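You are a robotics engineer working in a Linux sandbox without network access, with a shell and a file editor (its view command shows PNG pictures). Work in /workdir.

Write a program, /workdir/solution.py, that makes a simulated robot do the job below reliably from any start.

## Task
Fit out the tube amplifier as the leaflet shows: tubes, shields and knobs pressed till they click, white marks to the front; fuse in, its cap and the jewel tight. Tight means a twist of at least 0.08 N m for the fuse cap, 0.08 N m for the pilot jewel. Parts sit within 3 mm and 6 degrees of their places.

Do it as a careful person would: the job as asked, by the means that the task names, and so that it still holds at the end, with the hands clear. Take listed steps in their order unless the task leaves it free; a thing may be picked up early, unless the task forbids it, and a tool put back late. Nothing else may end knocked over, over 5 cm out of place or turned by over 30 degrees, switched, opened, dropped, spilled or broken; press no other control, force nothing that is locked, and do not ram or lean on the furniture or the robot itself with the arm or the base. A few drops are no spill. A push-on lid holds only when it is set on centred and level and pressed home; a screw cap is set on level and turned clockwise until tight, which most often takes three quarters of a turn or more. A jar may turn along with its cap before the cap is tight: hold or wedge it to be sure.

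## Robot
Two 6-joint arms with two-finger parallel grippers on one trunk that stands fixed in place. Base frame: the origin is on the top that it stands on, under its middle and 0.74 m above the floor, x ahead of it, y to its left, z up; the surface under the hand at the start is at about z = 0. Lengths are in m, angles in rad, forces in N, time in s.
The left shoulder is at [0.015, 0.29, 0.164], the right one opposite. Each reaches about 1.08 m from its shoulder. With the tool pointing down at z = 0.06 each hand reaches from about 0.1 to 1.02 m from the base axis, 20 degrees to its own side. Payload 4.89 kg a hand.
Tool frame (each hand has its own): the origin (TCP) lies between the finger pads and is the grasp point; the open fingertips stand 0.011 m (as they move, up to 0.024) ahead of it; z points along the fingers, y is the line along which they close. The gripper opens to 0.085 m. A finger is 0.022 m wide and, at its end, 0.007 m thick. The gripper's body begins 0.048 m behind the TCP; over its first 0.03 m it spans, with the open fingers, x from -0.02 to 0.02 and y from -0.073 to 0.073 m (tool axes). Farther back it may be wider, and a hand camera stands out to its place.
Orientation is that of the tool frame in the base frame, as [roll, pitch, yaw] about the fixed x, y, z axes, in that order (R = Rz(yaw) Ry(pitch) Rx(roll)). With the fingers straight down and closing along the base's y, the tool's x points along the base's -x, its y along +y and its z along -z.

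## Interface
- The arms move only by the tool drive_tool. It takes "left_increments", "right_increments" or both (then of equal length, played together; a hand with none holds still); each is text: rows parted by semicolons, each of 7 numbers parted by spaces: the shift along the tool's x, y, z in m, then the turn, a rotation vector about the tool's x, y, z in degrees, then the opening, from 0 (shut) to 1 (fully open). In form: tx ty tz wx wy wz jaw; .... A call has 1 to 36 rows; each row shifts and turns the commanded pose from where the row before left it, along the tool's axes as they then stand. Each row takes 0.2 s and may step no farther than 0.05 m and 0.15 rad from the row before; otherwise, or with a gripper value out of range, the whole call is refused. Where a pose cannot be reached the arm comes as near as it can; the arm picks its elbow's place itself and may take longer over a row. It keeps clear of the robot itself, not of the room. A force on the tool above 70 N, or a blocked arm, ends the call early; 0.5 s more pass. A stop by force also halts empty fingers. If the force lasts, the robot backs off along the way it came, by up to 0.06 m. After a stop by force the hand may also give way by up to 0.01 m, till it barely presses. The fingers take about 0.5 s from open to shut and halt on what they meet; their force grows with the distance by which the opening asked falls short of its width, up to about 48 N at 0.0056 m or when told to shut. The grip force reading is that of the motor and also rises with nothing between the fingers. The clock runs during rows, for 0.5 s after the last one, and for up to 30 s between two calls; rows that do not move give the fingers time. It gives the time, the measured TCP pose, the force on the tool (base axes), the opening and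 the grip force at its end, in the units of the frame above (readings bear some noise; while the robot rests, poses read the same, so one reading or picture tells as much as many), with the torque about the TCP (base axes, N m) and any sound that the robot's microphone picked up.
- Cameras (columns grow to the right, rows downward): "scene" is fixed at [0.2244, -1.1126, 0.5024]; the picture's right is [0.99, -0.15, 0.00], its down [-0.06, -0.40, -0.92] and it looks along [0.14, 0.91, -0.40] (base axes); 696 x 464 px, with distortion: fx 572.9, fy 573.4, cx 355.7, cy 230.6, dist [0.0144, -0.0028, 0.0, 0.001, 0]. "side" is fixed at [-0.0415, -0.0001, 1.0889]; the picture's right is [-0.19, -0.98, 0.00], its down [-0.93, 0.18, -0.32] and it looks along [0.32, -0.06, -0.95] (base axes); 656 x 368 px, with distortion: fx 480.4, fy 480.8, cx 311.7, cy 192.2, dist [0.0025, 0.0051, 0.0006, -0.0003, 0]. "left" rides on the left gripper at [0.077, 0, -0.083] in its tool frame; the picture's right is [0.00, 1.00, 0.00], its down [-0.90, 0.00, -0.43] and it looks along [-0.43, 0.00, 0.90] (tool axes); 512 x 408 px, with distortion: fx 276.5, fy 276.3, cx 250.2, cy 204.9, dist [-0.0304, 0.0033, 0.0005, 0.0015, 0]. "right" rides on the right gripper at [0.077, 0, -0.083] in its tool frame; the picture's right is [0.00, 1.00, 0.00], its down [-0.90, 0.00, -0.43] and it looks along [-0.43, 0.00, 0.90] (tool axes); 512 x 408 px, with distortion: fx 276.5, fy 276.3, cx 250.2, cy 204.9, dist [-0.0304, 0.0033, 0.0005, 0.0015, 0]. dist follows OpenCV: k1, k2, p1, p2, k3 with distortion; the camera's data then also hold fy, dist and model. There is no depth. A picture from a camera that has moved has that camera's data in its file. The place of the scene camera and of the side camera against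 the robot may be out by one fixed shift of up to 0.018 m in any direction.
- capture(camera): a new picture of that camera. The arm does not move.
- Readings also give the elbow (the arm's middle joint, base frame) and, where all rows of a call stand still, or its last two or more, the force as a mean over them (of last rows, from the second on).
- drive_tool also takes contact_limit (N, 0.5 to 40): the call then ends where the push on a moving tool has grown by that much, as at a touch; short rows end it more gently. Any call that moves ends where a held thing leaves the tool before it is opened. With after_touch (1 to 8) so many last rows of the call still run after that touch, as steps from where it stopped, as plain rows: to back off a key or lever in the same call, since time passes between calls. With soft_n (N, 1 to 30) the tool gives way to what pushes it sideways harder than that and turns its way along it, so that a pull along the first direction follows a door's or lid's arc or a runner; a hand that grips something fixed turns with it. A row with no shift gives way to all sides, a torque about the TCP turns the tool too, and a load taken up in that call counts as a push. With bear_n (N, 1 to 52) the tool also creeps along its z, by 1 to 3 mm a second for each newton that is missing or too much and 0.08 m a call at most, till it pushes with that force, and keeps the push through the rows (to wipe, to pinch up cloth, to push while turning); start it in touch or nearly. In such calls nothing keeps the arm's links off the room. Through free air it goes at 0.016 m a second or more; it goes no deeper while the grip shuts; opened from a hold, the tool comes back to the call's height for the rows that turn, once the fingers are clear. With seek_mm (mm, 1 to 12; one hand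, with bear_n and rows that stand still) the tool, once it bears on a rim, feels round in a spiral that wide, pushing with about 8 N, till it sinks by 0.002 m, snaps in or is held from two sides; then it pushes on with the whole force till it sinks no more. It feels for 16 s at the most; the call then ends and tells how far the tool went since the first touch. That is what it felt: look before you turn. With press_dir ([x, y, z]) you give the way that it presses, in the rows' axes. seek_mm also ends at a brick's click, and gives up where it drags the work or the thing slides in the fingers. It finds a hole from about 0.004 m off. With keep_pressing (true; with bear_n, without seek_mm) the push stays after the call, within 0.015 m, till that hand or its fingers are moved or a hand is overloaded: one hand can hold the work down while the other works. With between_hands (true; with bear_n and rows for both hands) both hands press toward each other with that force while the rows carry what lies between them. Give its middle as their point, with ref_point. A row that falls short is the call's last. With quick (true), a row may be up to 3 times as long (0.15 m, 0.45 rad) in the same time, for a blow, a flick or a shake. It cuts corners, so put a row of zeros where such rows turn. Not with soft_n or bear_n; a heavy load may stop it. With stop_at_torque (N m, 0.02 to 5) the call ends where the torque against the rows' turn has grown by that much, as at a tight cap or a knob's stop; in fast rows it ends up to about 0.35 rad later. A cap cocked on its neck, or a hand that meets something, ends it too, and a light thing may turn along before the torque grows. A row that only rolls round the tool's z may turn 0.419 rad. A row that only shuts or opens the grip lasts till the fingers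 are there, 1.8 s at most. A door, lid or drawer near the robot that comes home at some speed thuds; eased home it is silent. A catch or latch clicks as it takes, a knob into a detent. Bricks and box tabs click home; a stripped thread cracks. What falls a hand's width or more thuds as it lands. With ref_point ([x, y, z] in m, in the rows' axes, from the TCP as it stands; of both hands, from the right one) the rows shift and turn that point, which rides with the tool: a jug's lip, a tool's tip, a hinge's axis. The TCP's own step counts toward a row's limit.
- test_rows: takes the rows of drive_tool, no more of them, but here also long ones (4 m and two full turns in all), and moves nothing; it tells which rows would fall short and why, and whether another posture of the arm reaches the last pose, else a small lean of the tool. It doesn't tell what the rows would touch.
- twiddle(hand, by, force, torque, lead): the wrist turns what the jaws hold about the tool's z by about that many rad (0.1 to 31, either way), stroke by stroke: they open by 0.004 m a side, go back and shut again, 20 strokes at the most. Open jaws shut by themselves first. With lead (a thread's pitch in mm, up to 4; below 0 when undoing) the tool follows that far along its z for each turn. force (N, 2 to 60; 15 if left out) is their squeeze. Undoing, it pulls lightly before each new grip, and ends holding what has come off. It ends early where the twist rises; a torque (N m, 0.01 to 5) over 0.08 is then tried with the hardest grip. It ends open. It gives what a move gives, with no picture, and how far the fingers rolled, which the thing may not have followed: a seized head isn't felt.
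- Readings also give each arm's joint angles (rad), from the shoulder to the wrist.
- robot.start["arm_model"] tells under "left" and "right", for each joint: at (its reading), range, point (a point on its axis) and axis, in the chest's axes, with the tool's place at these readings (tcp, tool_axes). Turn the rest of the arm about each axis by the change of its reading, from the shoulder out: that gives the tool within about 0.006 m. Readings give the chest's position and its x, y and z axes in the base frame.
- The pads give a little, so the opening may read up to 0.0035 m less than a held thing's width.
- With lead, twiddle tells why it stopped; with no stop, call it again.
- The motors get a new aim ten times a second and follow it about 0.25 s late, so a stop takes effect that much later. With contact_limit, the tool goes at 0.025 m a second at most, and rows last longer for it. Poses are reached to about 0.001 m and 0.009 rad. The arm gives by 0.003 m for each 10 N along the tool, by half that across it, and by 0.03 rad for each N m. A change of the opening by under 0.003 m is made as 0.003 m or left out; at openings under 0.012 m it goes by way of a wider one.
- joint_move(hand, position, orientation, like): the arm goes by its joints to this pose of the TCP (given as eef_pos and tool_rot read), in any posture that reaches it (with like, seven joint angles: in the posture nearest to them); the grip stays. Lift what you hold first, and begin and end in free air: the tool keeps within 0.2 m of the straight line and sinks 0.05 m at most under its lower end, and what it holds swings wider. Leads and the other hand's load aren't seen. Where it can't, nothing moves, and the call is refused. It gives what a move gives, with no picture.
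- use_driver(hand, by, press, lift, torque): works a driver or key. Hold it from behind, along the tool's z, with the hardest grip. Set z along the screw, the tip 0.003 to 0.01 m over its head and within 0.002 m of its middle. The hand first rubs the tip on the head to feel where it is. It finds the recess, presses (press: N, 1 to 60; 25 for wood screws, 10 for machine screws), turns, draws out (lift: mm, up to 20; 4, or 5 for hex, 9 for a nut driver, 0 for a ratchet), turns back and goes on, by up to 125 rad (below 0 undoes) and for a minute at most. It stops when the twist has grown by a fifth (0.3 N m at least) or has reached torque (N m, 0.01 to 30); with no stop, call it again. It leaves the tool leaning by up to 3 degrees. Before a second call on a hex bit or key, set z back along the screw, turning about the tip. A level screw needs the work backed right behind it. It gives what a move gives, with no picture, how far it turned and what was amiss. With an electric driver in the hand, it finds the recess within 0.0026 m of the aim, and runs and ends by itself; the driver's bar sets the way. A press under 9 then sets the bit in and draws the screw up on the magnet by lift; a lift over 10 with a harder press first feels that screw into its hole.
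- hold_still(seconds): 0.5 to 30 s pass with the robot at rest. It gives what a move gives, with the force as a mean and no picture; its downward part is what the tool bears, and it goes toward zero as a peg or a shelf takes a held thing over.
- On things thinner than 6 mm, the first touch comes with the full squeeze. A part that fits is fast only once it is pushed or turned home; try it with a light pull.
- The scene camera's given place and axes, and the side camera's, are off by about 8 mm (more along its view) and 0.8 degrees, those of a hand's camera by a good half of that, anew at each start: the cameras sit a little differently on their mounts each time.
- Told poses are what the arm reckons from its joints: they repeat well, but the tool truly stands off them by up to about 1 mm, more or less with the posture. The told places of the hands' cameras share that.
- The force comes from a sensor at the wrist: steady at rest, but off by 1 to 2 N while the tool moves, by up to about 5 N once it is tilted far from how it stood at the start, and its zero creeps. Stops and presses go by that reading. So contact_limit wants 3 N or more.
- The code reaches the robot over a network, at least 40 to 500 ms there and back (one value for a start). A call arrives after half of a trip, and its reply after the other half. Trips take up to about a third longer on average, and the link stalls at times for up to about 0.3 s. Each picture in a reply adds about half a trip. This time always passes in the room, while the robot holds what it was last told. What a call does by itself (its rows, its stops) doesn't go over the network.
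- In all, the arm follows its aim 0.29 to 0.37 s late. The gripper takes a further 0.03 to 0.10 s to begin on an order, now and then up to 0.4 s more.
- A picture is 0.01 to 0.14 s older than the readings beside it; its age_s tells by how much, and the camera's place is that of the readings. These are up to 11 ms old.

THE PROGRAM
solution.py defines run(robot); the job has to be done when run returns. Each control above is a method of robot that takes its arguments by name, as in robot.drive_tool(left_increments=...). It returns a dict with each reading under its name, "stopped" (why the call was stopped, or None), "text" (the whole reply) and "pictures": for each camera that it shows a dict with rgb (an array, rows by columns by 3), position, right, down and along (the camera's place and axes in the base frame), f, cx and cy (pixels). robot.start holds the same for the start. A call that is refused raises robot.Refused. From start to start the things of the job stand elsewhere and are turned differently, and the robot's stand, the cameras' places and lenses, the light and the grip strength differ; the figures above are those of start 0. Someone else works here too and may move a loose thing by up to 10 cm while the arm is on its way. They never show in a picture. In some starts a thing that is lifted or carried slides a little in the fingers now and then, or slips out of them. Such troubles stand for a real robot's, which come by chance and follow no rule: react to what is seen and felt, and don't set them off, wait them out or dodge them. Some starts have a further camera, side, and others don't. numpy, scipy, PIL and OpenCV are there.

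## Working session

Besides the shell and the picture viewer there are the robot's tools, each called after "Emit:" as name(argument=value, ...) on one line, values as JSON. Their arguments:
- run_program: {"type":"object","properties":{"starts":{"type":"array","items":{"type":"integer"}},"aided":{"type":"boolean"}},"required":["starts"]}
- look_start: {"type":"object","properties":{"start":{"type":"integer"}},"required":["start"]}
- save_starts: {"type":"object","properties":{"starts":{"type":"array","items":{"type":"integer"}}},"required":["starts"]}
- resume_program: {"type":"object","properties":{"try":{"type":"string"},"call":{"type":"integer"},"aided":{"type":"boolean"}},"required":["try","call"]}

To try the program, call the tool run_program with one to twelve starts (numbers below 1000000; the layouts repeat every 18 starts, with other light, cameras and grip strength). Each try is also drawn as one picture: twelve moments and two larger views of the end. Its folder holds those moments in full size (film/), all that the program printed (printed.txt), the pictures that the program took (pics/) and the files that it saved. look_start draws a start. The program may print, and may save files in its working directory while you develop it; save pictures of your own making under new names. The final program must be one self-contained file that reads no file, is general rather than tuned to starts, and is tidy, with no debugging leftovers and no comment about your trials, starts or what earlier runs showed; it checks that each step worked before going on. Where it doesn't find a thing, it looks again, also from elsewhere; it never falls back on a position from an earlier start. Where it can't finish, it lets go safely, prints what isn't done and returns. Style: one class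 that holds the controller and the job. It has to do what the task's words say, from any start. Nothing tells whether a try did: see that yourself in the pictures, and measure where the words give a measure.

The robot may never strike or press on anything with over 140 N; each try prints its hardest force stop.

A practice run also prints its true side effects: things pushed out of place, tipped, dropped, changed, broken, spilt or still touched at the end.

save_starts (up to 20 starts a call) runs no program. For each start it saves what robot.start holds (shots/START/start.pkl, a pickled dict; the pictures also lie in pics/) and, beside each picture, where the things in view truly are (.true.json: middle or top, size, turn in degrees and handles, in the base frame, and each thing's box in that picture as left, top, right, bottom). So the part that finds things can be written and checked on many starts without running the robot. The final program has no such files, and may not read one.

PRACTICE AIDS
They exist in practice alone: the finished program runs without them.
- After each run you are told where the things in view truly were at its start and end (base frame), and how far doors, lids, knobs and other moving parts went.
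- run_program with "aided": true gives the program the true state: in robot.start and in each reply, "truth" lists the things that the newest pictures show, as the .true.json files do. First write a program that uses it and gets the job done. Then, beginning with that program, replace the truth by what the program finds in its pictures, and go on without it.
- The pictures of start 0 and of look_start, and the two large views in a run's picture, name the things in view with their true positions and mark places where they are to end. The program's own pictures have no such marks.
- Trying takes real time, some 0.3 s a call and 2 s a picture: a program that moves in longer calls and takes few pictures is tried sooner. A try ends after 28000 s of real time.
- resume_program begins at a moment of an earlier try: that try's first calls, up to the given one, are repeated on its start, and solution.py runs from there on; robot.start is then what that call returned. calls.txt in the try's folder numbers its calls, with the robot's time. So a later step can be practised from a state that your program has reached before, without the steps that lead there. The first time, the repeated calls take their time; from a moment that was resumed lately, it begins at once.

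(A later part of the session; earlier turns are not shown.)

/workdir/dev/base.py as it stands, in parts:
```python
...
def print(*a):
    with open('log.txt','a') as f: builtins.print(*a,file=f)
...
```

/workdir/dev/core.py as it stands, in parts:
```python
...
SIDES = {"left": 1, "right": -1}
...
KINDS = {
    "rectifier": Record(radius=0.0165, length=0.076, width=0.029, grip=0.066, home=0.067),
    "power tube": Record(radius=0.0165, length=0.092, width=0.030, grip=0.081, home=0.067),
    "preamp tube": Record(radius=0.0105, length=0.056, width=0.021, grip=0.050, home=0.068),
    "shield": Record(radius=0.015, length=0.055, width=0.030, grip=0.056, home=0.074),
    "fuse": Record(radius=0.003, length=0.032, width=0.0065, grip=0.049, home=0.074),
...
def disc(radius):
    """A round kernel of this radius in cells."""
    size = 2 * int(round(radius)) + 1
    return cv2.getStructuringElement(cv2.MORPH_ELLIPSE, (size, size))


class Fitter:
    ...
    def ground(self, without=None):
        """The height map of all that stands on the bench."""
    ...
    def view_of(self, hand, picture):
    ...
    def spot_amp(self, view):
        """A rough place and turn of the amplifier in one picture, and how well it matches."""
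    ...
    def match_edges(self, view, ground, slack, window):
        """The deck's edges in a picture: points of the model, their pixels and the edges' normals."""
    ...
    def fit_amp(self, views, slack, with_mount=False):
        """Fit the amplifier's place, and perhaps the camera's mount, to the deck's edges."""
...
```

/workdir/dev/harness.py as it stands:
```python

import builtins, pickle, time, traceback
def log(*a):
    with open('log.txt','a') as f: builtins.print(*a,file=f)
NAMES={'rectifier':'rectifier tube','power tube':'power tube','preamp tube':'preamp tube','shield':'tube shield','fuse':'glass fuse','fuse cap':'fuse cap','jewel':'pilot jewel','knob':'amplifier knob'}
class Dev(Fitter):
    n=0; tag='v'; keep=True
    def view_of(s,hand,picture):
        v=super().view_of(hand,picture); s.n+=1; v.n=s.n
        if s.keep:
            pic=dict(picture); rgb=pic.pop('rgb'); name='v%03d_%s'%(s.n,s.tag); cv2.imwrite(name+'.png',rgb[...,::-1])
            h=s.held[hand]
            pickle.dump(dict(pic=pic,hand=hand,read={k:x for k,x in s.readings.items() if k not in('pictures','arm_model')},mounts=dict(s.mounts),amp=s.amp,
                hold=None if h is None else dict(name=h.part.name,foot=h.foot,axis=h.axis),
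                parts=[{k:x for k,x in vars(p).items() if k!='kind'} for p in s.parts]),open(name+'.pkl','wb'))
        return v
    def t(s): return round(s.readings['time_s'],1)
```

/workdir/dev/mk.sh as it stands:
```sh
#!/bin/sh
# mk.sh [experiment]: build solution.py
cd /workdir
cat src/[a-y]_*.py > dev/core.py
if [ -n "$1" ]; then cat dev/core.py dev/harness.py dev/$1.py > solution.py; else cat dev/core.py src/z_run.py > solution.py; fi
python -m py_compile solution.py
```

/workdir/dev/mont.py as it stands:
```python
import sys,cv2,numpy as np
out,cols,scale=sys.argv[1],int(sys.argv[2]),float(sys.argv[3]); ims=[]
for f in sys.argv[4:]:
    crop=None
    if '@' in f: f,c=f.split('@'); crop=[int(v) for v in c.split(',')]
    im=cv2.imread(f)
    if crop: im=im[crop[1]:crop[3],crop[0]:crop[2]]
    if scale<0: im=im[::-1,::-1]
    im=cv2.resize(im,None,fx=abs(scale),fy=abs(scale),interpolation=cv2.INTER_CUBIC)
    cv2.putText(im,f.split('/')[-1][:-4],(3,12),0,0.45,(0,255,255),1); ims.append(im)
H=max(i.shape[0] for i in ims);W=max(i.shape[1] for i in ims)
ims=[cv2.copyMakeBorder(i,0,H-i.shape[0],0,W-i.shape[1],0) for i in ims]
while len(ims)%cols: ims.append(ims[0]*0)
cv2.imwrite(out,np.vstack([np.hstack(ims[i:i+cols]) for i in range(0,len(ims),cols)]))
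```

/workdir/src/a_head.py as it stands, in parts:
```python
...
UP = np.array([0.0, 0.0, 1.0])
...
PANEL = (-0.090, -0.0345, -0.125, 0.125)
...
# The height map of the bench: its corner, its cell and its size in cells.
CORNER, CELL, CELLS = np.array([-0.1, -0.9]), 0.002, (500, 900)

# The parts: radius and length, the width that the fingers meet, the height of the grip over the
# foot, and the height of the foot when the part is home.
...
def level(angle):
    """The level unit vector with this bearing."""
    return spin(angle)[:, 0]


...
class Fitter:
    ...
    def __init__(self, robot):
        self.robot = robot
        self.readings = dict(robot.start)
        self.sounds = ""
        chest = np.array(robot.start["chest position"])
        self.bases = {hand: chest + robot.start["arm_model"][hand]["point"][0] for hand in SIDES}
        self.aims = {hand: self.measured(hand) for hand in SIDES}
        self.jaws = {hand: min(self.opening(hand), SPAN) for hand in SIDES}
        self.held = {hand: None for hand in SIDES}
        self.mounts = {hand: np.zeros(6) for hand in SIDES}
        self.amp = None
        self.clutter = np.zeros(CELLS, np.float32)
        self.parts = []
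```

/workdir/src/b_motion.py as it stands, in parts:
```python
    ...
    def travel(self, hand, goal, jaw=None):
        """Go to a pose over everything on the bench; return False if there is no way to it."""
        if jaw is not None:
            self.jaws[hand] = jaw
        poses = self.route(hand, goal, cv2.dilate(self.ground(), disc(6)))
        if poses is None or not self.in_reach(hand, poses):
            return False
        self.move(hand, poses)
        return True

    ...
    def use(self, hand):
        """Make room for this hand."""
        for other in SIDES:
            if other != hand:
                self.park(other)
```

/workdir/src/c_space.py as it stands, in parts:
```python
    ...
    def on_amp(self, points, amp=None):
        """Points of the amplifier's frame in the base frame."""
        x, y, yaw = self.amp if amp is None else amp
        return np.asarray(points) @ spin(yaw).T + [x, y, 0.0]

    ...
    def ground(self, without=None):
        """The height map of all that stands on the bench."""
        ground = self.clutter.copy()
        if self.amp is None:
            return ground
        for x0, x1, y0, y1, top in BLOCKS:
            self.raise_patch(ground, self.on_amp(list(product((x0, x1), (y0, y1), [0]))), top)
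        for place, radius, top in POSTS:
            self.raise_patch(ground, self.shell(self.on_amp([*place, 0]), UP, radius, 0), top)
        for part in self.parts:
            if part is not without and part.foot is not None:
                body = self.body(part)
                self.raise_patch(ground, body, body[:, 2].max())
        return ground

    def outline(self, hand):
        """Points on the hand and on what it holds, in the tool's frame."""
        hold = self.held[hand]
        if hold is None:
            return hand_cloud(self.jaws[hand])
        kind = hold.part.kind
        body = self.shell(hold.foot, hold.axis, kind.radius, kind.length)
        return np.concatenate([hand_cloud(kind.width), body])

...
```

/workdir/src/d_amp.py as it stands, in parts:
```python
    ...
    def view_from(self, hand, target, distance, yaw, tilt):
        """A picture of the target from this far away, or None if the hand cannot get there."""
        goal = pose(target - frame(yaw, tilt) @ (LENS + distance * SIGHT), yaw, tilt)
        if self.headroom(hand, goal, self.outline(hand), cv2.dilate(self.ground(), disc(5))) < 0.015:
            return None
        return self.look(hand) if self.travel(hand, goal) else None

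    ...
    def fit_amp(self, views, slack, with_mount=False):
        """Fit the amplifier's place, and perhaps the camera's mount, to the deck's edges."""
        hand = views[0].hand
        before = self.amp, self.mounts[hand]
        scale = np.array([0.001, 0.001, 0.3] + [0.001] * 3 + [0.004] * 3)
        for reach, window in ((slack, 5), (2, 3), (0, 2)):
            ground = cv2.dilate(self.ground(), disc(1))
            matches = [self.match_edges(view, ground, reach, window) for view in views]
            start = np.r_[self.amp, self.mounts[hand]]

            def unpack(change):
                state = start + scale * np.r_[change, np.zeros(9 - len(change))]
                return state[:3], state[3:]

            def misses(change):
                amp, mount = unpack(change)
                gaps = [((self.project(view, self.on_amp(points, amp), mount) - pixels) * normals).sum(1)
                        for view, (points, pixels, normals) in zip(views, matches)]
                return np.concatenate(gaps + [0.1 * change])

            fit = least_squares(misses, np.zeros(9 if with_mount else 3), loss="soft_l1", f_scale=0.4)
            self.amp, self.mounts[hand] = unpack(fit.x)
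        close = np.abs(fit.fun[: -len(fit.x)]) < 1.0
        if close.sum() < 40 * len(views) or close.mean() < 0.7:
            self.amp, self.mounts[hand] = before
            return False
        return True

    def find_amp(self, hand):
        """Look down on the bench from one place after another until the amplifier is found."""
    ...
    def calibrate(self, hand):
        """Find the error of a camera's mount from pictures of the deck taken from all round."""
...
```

Emit:
run_program(starts=[0,15], aided=true)

```text
start 0: the program ran to its end; ended at 13 s after 11 calls; force stops 0; side effects: none; picture: runs/020_start0/film.png
truly, at the start (base frame, m): rectifier tube middle [0.31, 0.205, 0.052], turned -40.0 degrees; power tube middle [0.44, 0.205, 0.06], turned -150.0 degrees; power tube middle [0.375, 0.205, 0.06], turned -65.0 degrees; preamp tube middle [0.44, 0.135, 0.04], turned -90.0 degrees; tube shield middle [0.475, -0.325, 0.04], turned -90.0 degrees; preamp tube middle [0.375, 0.135, 0.04], turned -90.0 degrees; tube shield middle [0.409, -0.325, 0.04], turned -90.0 degrees; preamp tube middle [0.31, 0.135, 0.04], turned -90.0 degrees; tube shield middle [0.354, -0.316, 0.027], turned 53.0 degrees; fuse cap middle [0.415, -0.43, 0.025], turned -93.0 degrees; pilot jewel middle [0.503, -0.369, 0.023], turned -120.0 degrees; amplifier knob middle [0.275, -0.325, 0.022], turned -55.0 degrees; amplifier knob middle [0.36, -0.4, 0.022], turned -140.0 degrees; amplifier knob middle [0.299, -0.4, 0.022], turned -20.0 degrees; amplifier knob middle [0.238, -0.4, 0.022], turned -110.0 degrees; amplifier leaflet middle [0.635, -0.49, 0.133], turned -90.0 degrees
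truly, at the end (base frame, m): glass fuse middle [0.245, 0.135, 0.028], turned -90.0 degrees; rectifier tube middle [0.31, 0.205, 0.052], turned -40.0 degrees; power tube middle [0.44, 0.205, 0.06], turned -150.0 degrees; power tube middle [0.375, 0.205, 0.06], turned -65.0 degrees; preamp tube middle [0.44, 0.135, 0.04], turned -90.0 degrees; tube shield middle [0.475, -0.325, 0.04], turned -90.0 degrees; preamp tube middle [0.375, 0.135, 0.04], turned -90.0 degrees; tube shield middle [0.409, -0.325, 0.04], turned -90.0 degrees; preamp tube middle [0.31, 0.135, 0.04], turned -90.0 degrees; tube shield middle [0.354, -0.316, 0.027], turned 53.0 degrees; fuse cap middle [0.415, -0.43, 0.025], turned -93.0 degrees; pilot jewel middle [0.503, -0.369, 0.023], turned -120.0 degrees; amplifier knob middle [0.275, -0.325, 0.022], turned -55.0 degrees; amplifier knob middle [0.36, -0.4, 0.022], turned -140.0 degrees; amplifier knob middle [0.299, -0.4, 0.022], turned -20.0 degrees; amplifier knob middle [0.238, -0.4, 0.022], turned -110.0 degrees

start 15: the program ran to its end; ended at 18 s after 11 calls; force stops 0; side effects: none; picture: runs/020_start15/film.png
truly, at the start (base frame, m): rectifier tube middle [0.31, 0.405, 0.052], turned -40.0 degrees; power tube middle [0.44, 0.405, 0.06], turned -150.0 degrees; power tube middle [0.375, 0.405, 0.06], turned -65.0 degrees; preamp tube middle [0.44, 0.335, 0.04], turned -90.0 degrees; tube shield middle [0.475, -0.125, 0.04], turned -90.0 degrees; preamp tube middle [0.375, 0.335, 0.04], turned -90.0 degrees; tube shield middle [0.412, -0.138, 0.027], turned -86.0 degrees; preamp tube middle [0.31, 0.335, 0.04], turned -90.0 degrees; tube shield middle [0.329, -0.136, 0.027], turned 89.0 degrees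; fuse cap middle [0.437, -0.228, 0.025], turned -67.0 degrees; pilot jewel middle [0.388, -0.296, 0.01], turned 80.0 degrees; amplifier knob middle [0.275, -0.125, 0.022], turned -55.0 degrees; amplifier knob middle [0.36, -0.2, 0.022], turned -140.0 degrees; amplifier knob middle [0.299, -0.2, 0.022], turned -20.0 degrees; amplifier knob middle [0.238, -0.2, 0.022], turned -110.0 degrees; amplifier leaflet middle [0.635, -0.29, 0.133], turned -90.0 degrees
truly, at the end (base frame, m): rectifier tube middle [0.31, 0.405, 0.052], turned -40.0 degrees; power tube middle [0.44, 0.405, 0.06], turned -150.0 degrees; power tube middle [0.375, 0.405, 0.06], turned -65.0 degrees; preamp tube middle [0.44, 0.335, 0.04], turned -90.0 degrees; tube shield middle [0.475, -0.125, 0.04], turned -90.0 degrees; preamp tube middle [0.375, 0.335, 0.04], turned -90.0 degrees; tube shield middle [0.412, -0.138, 0.027], turned -86.0 degrees; preamp tube middle [0.31, 0.335, 0.04], turned -90.0 degrees; tube shield middle [0.329, -0.136, 0.027], turned 89.0 degrees; fuse cap middle [0.437, -0.228, 0.025], turned -67.0 degrees; pilot jewel middle [0.388, -0.296, 0.01], turned 80.0 degrees; amplifier knob middle [0.275, -0.125, 0.022], turned -55.0 degrees; amplifier knob middle [0.36, -0.2, 0.022], turned -140.0 degrees; amplifier knob middle [0.299, -0.2, 0.022], turned -20.0 degrees; amplifier knob middle [0.238, -0.2, 0.022], turned -110.0 degrees; tour t-shirt middle [0.364, 0.586, 0.035], its own corners (two of the hem, then the upper outer ends) [[0.388, 0.526, 0.001], [0.341, 0.577, 0.001], [0.375, 0.692, 0.001], [0.403, 0.611, 0.001]], the middle of its top edge [0.386, 0.602, 0.077], 17% lying open
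```

```bash
cd /workdir; tail -n 30 runs/020*/log.txt
```

```text
==> runs/020_start0/log.txt <==
Traceback (most recent call last):
  File "solution.py", line 613, in run
    s.use('left'); s.tag='find'; s.find_amp('left'); s.clutter[:]=0; s.clutter[int((o[0]+.23+.1)/.002):,:int((o[1]-.48+.9)/.002)]=.27
                                 ~~~~~~~~~~^^^^^^^^
  File "solution.py", line 577, in find_amp
    raise RuntimeError("the amplifier was not found")
RuntimeError: the amplifier was not found


==> runs/020_start15/log.txt <==
Traceback (most recent call last):
  File "solution.py", line 613, in run
    s.use('left'); s.tag='find'; s.find_amp('left'); s.clutter[:]=0; s.clutter[int((o[0]+.23+.1)/.002):,:int((o[1]-.48+.9)/.002)]=.27
                                 ~~~~~~~~~~^^^^^^^^
  File "solution.py", line 577, in find_amp
    raise RuntimeError("the amplifier was not found")
RuntimeError: the amplifier was not found
```

```bash
cd /workdir; ls runs/020_start0; cut -c1-260 runs/020_start0/calls.txt; grep -h -i "reach" runs/004_start7/printed.txt | cut -c1-400 | head
```

```text
calls.txt
film
film.png
log.txt
pics
printed.txt
solution.py
v001_find.pkl
v001_find.png
v002_find.pkl
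v002_find.png
v003_find.pkl
v003_find.png
1 0.2 s test_rows
2 3.2 s drive_tool
3 3.4 s test_rows
4 6.2 s drive_tool
5 6.4 s capture
6 6.8 s test_rows
7 9.4 s drive_tool
8 9.6 s capture
9 9.9 s test_rows
10 13.1 s drive_tool
11 13.3 s capture
{'stopped': None, 'text': 'every row is in reach', 'every row is in reach': '', 'truth': [{'name': 'rectifier tube', 'centre': [0.26, 0.305, 0.052], 'size': [0.033, 0.033, 0.076], 'yaw': -40.0, 'tilt': 0, 'foot_top_z': [0.015, 0.09]}, {'name': 'power tube', 'centre': [0.39, 0.305, 0.06], 'size': [0.033, 0.033, 0.092], 'yaw': -150.0, 'tilt': 0, 'foot_top_z': [0.015, 0.106]}, {'name': 'power tube', 
{'stopped': None, 'text': 'every row is in reach', 'every row is in reach': '', 'truth': [{'name': 'rectifier tube', 'centre': [0.26, 0.305, 0.052], 'size': [0.033, 0.033, 0.076], 'yaw': -40.0, 'tilt': 0, 'foot_top_z': [0.015, 0.09]}, {'name': 'power tube', 'centre': [0.39, 0.305, 0.06], 'size': [0.033, 0.033, 0.092], 'yaw': -150.0, 'tilt': 0, 'foot_top_z': [0.015, 0.106]}, {'name': 'power tube', 
{'stopped': None, 'text': 'right hand would fall short: row 1 (row 1: the arm would meet the other arm; short by 0.095 m and 0.0 rad; no clear posture reaches the last pose from here; it does with the tool turned by [0.0, 0.262, 0.0] rad about the base axes)', 'right hand would fall short': 'row 1 (row 1: the arm would meet the other arm; short by 0.095 m and 0.0 rad; no clear posture reaches the 
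```

```bash
cd /workdir; cat > dev/off.py <<'E'
"""offline access to saved views"""
import sys,glob,pickle,numpy as np,cv2,os
sys.path.insert(0,'/workdir/dev')
from core import *
import core
START=pickle.load(open('/workdir/shots/0/start.pkl','rb'))
NAMES={'rectifier':'rectifier tube','power tube':'power tube','preamp tube':'preamp tube','shield':'tube shield','fuse':'glass fuse','fuse cap':'fuse cap','jewel':'pilot jewel','knob':'amplifier knob'}
def fitter(cls=Fitter): return cls(Record(start=START))
def load(s,f,state=False):
    d=pickle.load(open(f[:-4]+'.pkl','rb')); pic=dict(d['pic']); pic['rgb']=cv2.imread(f[:-4]+'.png')[...,::-1]
    s.readings.update(d['read'])
    if state:
        s.mounts=d['mounts']; s.amp=d['amp']; s.parts=[Record(kind=KINDS[p['name']],**p) for p in d['parts']]
    h=d['hold']; s.held={k:None for k in SIDES}
    if h: s.held[d['hand']]=Record(part=Record(name=h['name'],kind=KINDS[h['name']]),foot=h['foot'],axis=h['axis'])
    v=s.view_of(d['hand'],pic); v.truth=d['read'].get('truth'); v.raw=pic['rgb']; v.d=d; v.file=f
    return v
E
cd dev; python - <<'E'
from off import *
s=fitter()
for f in sorted(glob.glob('../runs/020*/v*.png')):
    v=load(s,f); sc,s.amp=s.spot_amp(v); print(f,sc,s.amp)
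    g=cv2.dilate(s.ground(),disc(1)); m=s.match_edges(v,g,6,5); print(len(m[0])); print(s.fit_amp([v],6),s.amp)
E
python mont.py /tmp/m.png 3 -1 ../runs/020*/v*.png
```

```text
../runs/020_start0/v001_find.png 0.6532121 [ 0.3564 -0.104   0.    ]
289
True [ 0.35554675 -0.10506132 -0.58367433]
../runs/020_start0/v002_find.png 0.36343223 [ 0.3322 -0.0594 15.    ]
92
False [ 0.3322 -0.0594 15.    ]
../runs/020_start0/v003_find.png 0.34919673 [  0.1044   0.189  -45.    ]
46
False [  0.1044   0.189  -45.    ]
../runs/020_start15/v001_find.png 0.5839518 [0.3587 0.0989 0.    ]
283
True [0.3608727  0.0982651  0.33220866]
../runs/020_start15/v002_find.png 0.6392886 [0.363  0.0985 0.    ]
276
True [0.3622542  0.09896423 0.49027515]
../runs/020_start15/v003_find.png 0.36085877 [0.3586 0.1383 6.    ]
148
True [0.36371165 0.13254047 0.43628933]
```

View /tmp/m.png

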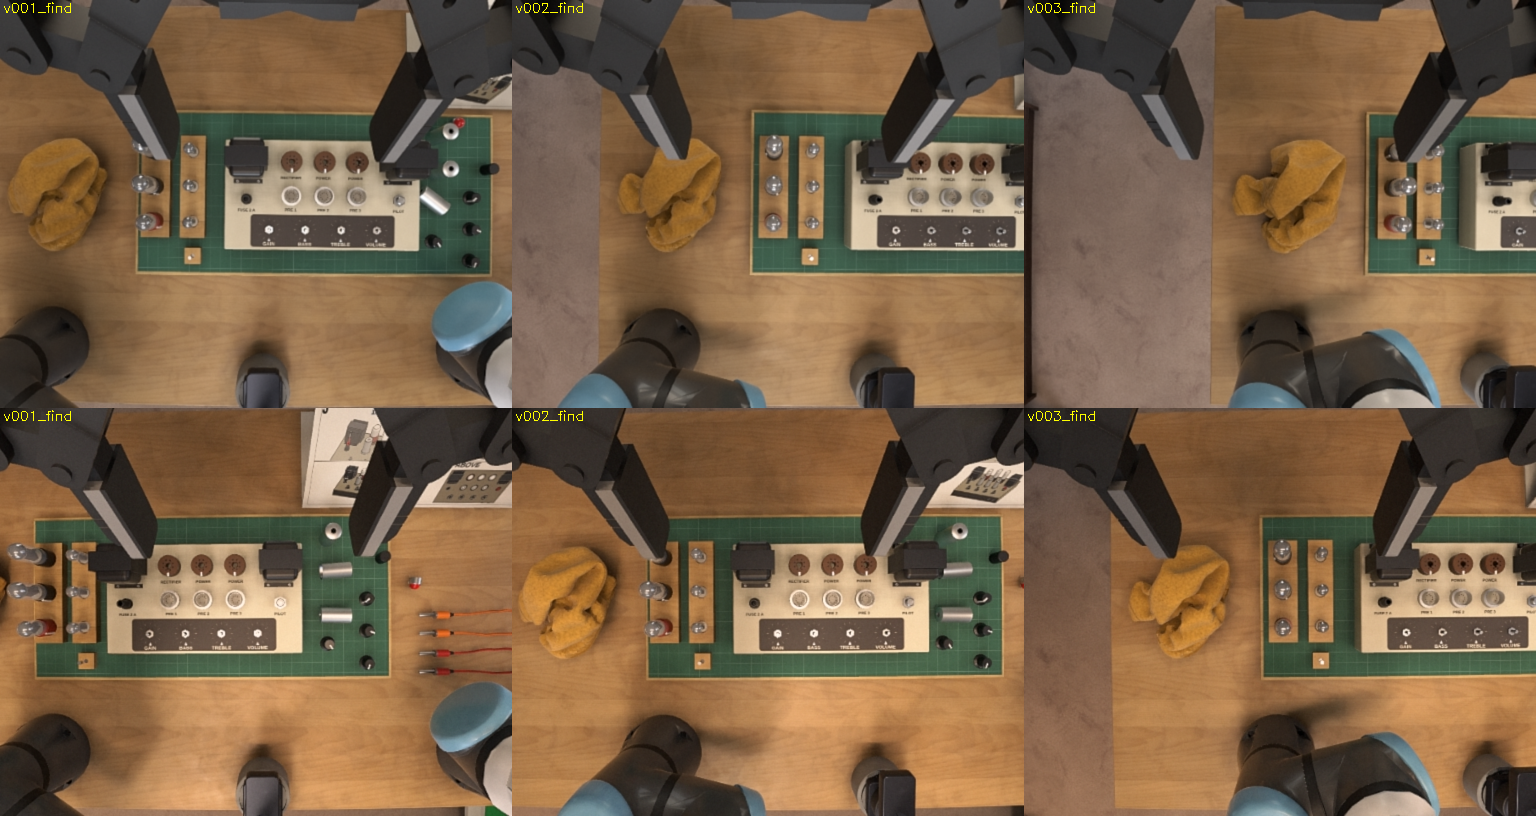

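```bash
cd /workdir; python - <<'E'
import re
def sub(f,a,b):
    s=open(f).read(); assert s.count(a)==1,(f,a,s.count(a)); open(f,'w').write(s.replace(a,b))
sub('src/c_space.py','''        """The height map of all that stands on the bench."""
        ground = self.clutter.copy()
''','''        """The height map of the amplifier, its board and the parts."""
        ground = np.zeros(CELLS, np.float32)
''')
sub('src/c_space.py','''    def outline(self, hand):''','''    def obstacles(self, margin, without=None):
        """The height map of everything on the bench, widened by a margin."""
        return cv2.dilate(np.maximum(self.ground(without), self.clutter), disc(margin / CELL))

    def outline(self, hand):''')
sub('src/b_motion.py','cv2.dilate(self.ground(), disc(6))','self.obstacles(0.012)')
sub('src/d_amp.py','cv2.dilate(self.ground(), disc(5))','self.obstacles(0.01)')
sub('src/a_head.py','self.clutter = np.zeros(CELLS, np.float32)','self.clutter = np.full(CELLS, UNSEEN, np.float32)')
sub('src/a_head.py','''0.002, (500, 900)
''','''0.002, (500, 900)
UNSEEN = 0.27
''')
sub('src/d_amp.py','''        if close.sum() < 40 * len(views) or close.mean() < 0.7:
''','''        sideways = np.isin(np.abs(np.concatenate([match[0] for match in matches])[:, 1]), (PANEL[3], 0.17))
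        fewest = min((close & sideways).sum() / 8, (close & ~sideways).sum() / 30)
        if fewest < len(views) or close.mean() < 0.7:
''')
E
cat > dev/ed.py <<'E'
def sub(f,a,b):
    f='/workdir/'+f; s=open(f).read(); assert s.count(a)==1,(f,a,s.count(a)); open(f,'w').write(s.replace(a,b))
E
sh dev/mk.sh x1
```

```text
(no output)
```

Emit:
run_program(starts=[0,15], aided=true)

```text
start 0: the program ran to its end; ended at 73 s after 49 calls; force stops 0; side effects: none; picture: runs/021_start0/film.png
truly, at the start (base frame, m): rectifier tube middle [0.31, 0.205, 0.052], turned -40.0 degrees; power tube middle [0.44, 0.205, 0.06], turned -150.0 degrees; power tube middle [0.375, 0.205, 0.06], turned -65.0 degrees; preamp tube middle [0.44, 0.135, 0.04], turned -90.0 degrees; tube shield middle [0.475, -0.325, 0.04], turned -90.0 degrees; preamp tube middle [0.375, 0.135, 0.04], turned -90.0 degrees; tube shield middle [0.409, -0.325, 0.04], turned -90.0 degrees; preamp tube middle [0.31, 0.135, 0.04], turned -90.0 degrees; tube shield middle [0.354, -0.316, 0.027], turned 53.0 degrees; fuse cap middle [0.415, -0.43, 0.025], turned -93.0 degrees; pilot jewel middle [0.503, -0.369, 0.023], turned -120.0 degrees; amplifier knob middle [0.275, -0.325, 0.022], turned -55.0 degrees; amplifier knob middle [0.36, -0.4, 0.022], turned -140.0 degrees; amplifier knob middle [0.299, -0.4, 0.022], turned -20.0 degrees; amplifier knob middle [0.238, -0.4, 0.022], turned -110.0 degrees; amplifier leaflet middle [0.635, -0.49, 0.133], turned -90.0 degrees
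truly, at the end (base frame, m): glass fuse middle [0.245, 0.135, 0.028], turned -90.0 degrees; rectifier tube middle [0.31, 0.205, 0.052], turned -40.0 degrees; power tube middle [0.44, 0.205, 0.06], turned -150.0 degrees; power tube middle [0.375, 0.205, 0.06], turned -65.0 degrees; preamp tube middle [0.44, 0.135, 0.04], turned -90.0 degrees; tube shield middle [0.475, -0.325, 0.04], turned -90.0 degrees; preamp tube middle [0.375, 0.135, 0.04], turned -90.0 degrees; tube shield middle [0.409, -0.325, 0.04], turned -90.0 degrees; preamp tube middle [0.31, 0.135, 0.04], turned -90.0 degrees; tube shield middle [0.354, -0.316, 0.027], turned 53.0 degrees; fuse cap middle [0.415, -0.43, 0.025], turned -93.0 degrees; pilot jewel middle [0.503, -0.369, 0.023], turned -120.0 degrees; amplifier knob middle [0.275, -0.325, 0.022], turned -55.0 degrees; amplifier knob middle [0.36, -0.4, 0.022], turned -140.0 degrees; amplifier knob middle [0.299, -0.4, 0.022], turned -20.0 degrees; amplifier knob middle [0.238, -0.4, 0.022], turned -110.0 degrees

start 15: the program ran to its end; ended at 77 s after 46 calls; force stops 0; side effects: none; picture: runs/021_start15/film.png
truly, at the start (base frame, m): rectifier tube middle [0.31, 0.405, 0.052], turned -40.0 degrees; power tube middle [0.44, 0.405, 0.06], turned -150.0 degrees; power tube middle [0.375, 0.405, 0.06], turned -65.0 degrees; preamp tube middle [0.44, 0.335, 0.04], turned -90.0 degrees; tube shield middle [0.475, -0.125, 0.04], turned -90.0 degrees; preamp tube middle [0.375, 0.335, 0.04], turned -90.0 degrees; tube shield middle [0.412, -0.138, 0.027], turned -86.0 degrees; preamp tube middle [0.31, 0.335, 0.04], turned -90.0 degrees; tube shield middle [0.329, -0.136, 0.027], turned 89.0 degrees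; fuse cap middle [0.437, -0.228, 0.025], turned -67.0 degrees; pilot jewel middle [0.388, -0.296, 0.01], turned 80.0 degrees; amplifier knob middle [0.275, -0.125, 0.022], turned -55.0 degrees; amplifier knob middle [0.36, -0.2, 0.022], turned -140.0 degrees; amplifier knob middle [0.299, -0.2, 0.022], turned -20.0 degrees; amplifier knob middle [0.238, -0.2, 0.022], turned -110.0 degrees; amplifier leaflet middle [0.635, -0.29, 0.133], turned -90.0 degrees
truly, at the end (base frame, m): glass fuse middle [0.245, 0.335, 0.028], turned -90.0 degrees; rectifier tube middle [0.31, 0.405, 0.052], turned -40.0 degrees; power tube middle [0.44, 0.405, 0.06], turned -150.0 degrees; power tube middle [0.375, 0.405, 0.06], turned -65.0 degrees; preamp tube middle [0.44, 0.335, 0.04], turned -90.0 degrees; tube shield middle [0.475, -0.125, 0.04], turned -90.0 degrees; preamp tube middle [0.375, 0.335, 0.04], turned -90.0 degrees; tube shield middle [0.412, -0.138, 0.027], turned -86.0 degrees; preamp tube middle [0.31, 0.335, 0.04], turned -90.0 degrees; tube shield middle [0.329, -0.136, 0.027], turned 89.0 degrees; fuse cap middle [0.437, -0.228, 0.025], turned -67.0 degrees; pilot jewel middle [0.388, -0.296, 0.01], turned 80.0 degrees; amplifier knob middle [0.275, -0.125, 0.022], turned -55.0 degrees; amplifier knob middle [0.36, -0.2, 0.022], turned -140.0 degrees; amplifier knob middle [0.299, -0.2, 0.022], turned -20.0 degrees; amplifier knob middle [0.238, -0.2, 0.022], turned -110.0 degrees
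```

```bash
cd /workdir; tail -n 30 runs/021*/log.txt
```

```text
==> runs/021_start0/log.txt <==
found 6.2 [-4.45 -5.06] -0.58
left 22.4 [0.88 0.38] -0.03 [ 5.9  3.9 -4. ] [-0.01  0.   -0.59] cpu 0.5
  survey [0.0, 0.27, 0.03] 0 25.4 True 26.4
  survey [0.02, 0.27, 0.03] -90 10 True 30.8
  survey [-0.05, 0.26, 0.03] -130 15 True 34.0
right 58.6 [-0.57  0.55] 0.32 [-2.5  3.1  0.5] [ 0.25  0.39 -0.2 ] cpu 0.5
  survey [0.05, -0.29, 0.0] 0 25.4 True 63.3
  survey [0.08, -0.3, 0.0] 0 25.4 False 63.3
  survey [-0.03, -0.28, 0.0] 110 20 True 68.9
  survey [0.09, -0.31, 0.0] 70 10 True 72.6
  survey [0.09, -0.3, 0.0] -60 15 False 72.6

==> runs/021_start15/log.txt <==
found 10.6 [ 0.87 -1.73] 0.33
left 27.4 [-0.47 -0.33] 0.1 [-5.3 -0.7 -2.6] [0.11 0.69 0.52] cpu 0.5
  survey [0.0, 0.27, 0.03] 0 25.4 True 32.1
  survey [0.02, 0.27, 0.03] -90 10 True 37.0
  survey [-0.05, 0.26, 0.03] -130 15 True 41.1
right 67.0 [0.34 0.07] 0.35 [-3.2 -0.5  1.6] [-0.08  0.29 -0.21] cpu 0.5
  survey [0.05, -0.29, 0.0] 0 25.4 True 71.5
  survey [0.08, -0.3, 0.0] 0 25.4 False 71.5
  survey [-0.03, -0.28, 0.0] 110 20 True 76.8
  survey [0.09, -0.31, 0.0] 70 10 False 76.8
  survey [0.09, -0.3, 0.0] -60 15 False 76.8
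```

```bash
cd /workdir
python dev/mont.py /tmp/m.png 3 -1 runs/021_start0/v*survey.png runs/021_start15/v*survey.png
```

```text
(no output)
```

View /tmp/m.png

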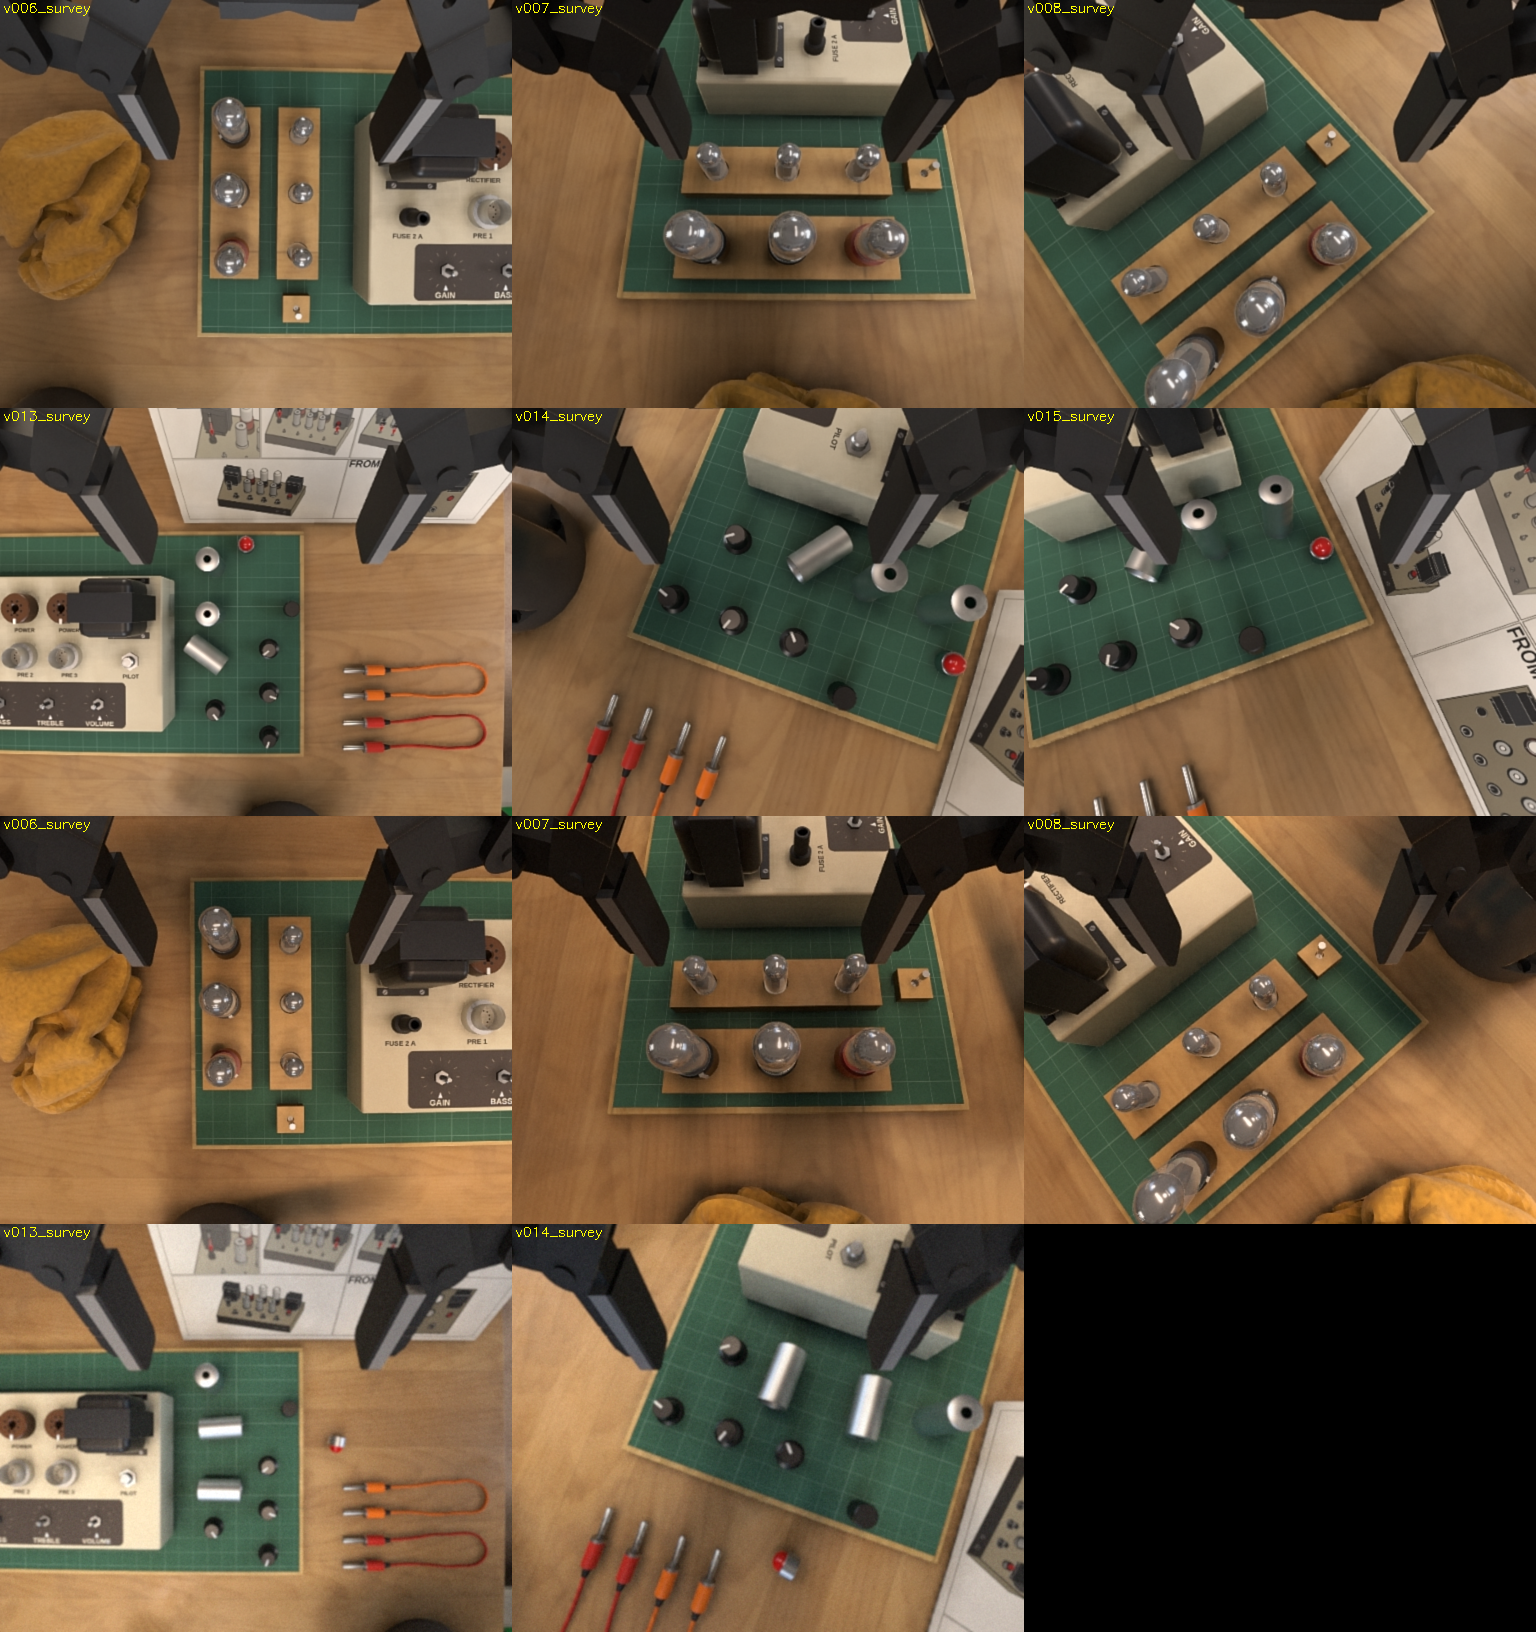

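```bash
cd /workdir; cat > dev/x2.py <<'E'
def run(robot):
    s=Dev(robot); T0=robot.start['truth']
    o=np.array([t for t in T0 if t['name']=='rectifier tube'][0]['centre'])*[1,1,0]; A=o+[0.05,-0.305,0]
    rng=np.random.default_rng(int(robot.start['left_eef_pos'][0]*1e4))
    INV={v:k for k,v in NAMES.items()}
    def first(h,c,d,opts):
        for yaw,tilt in opts:
            v=s.view_from(h,np.array(c),d,yaw,tilt)
            if v is not None: return v
        log('  none for',s.tag)
    try:
        s.use('left'); s.tag='find'; s.find_amp('left'); s.clutter[:]=0
        X=CORNER[0]+np.arange(CELLS[0])*CELL
        s.clutter[:,:int((o[1]-.48+.9)/.002)]=np.clip(2*(X-o[0]-.23),0,.27)[:,None]
        s.clutter[:,int((o[1]+.08+.9)/.002):]=.077*((X>.25)&(X<.5))[:,None]
        for t in T0:
            if t['name'] in INV:
                k=KINDS[INV[t['name']]]; ax=UP if t['tilt']<45 else level(t['yaw'])
                s.parts.append(Record(name=INV[t['name']],kind=k,foot=np.array(t['centre'])-ax*k.length/2,axis=ax))
        for h in SIDES:
            if h=='left' and rng.random()<0.5 and o[1]<0.35: continue
            s.use(h); s.tag='cal'; s.calibrate(h)
            log(h,s.t(),((s.amp[:2]-A[:2])*1000).round(2),s.amp[2].round(2),(s.mounts[h][:3]*1000).round(1),np.degrees(s.mounts[h][3:]).round(2))
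            s.tag='survey'
            if h=='left': L=[([0.0,0.27,0.03],0.30,0,25.4),([0.02,0.27,0.03],0.26,-90,-10),([0.02,0.27,0.03],0.26,45,-10)]
            else: L=[([0.05,-0.29,0.0],0.42,0,25.4),([0.0,-0.29,0.0],0.30,120,15),([0.07,-0.31,0.0],0.30,60,10)]
            for c,d,yaw,tilt in L:
                v=s.view_from(h,s.on_amp(c),d,yaw,tilt); log('  survey',c,yaw,tilt,v is not None,s.t())
            for t in list(s.readings['truth'])+[t for t in T0 if not any(np.linalg.norm(np.subtract(t['centre'],u['centre']))<.025 for u in s.readings['truth'])]:
                if t['name'] not in INV or (t['centre'][1]>A[1])!=(h=='left'): continue
                name=INV[t['name']]; s.tag=name.replace(' ',''); c=np.array(t['centre']); y0=t['yaw']+90 if name in('rectifier','power tube') else rng.uniform(-60,180)*(-SIDES[h])
                if t['tilt']<45 or t['tilt']>135:
                    if name in('preamp tube','shield') and rng.random()<.4: continue
                    first(h,c,0.18,[(y0+d,tilt) for tilt in(0,20,-20,35,-35) for d in(0,40,-40,80,-80,120,-120,180)])
                else:
                    s.tag+='L'
                    for e in(0,180): first(h,c,0.18,[(t['yaw']+e+d,tilt) for tilt in(-20,-5) for d in(0,25,-25)])
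                    first(h,c,0.18,[(t['yaw']+e,tilt) for tilt in(25,10) for e in(0,180,90,-90)])
        log('end',s.t())
    except Exception: log(traceback.format_exc())
E
sh dev/mk.sh x2
```

```text
(no output)
```

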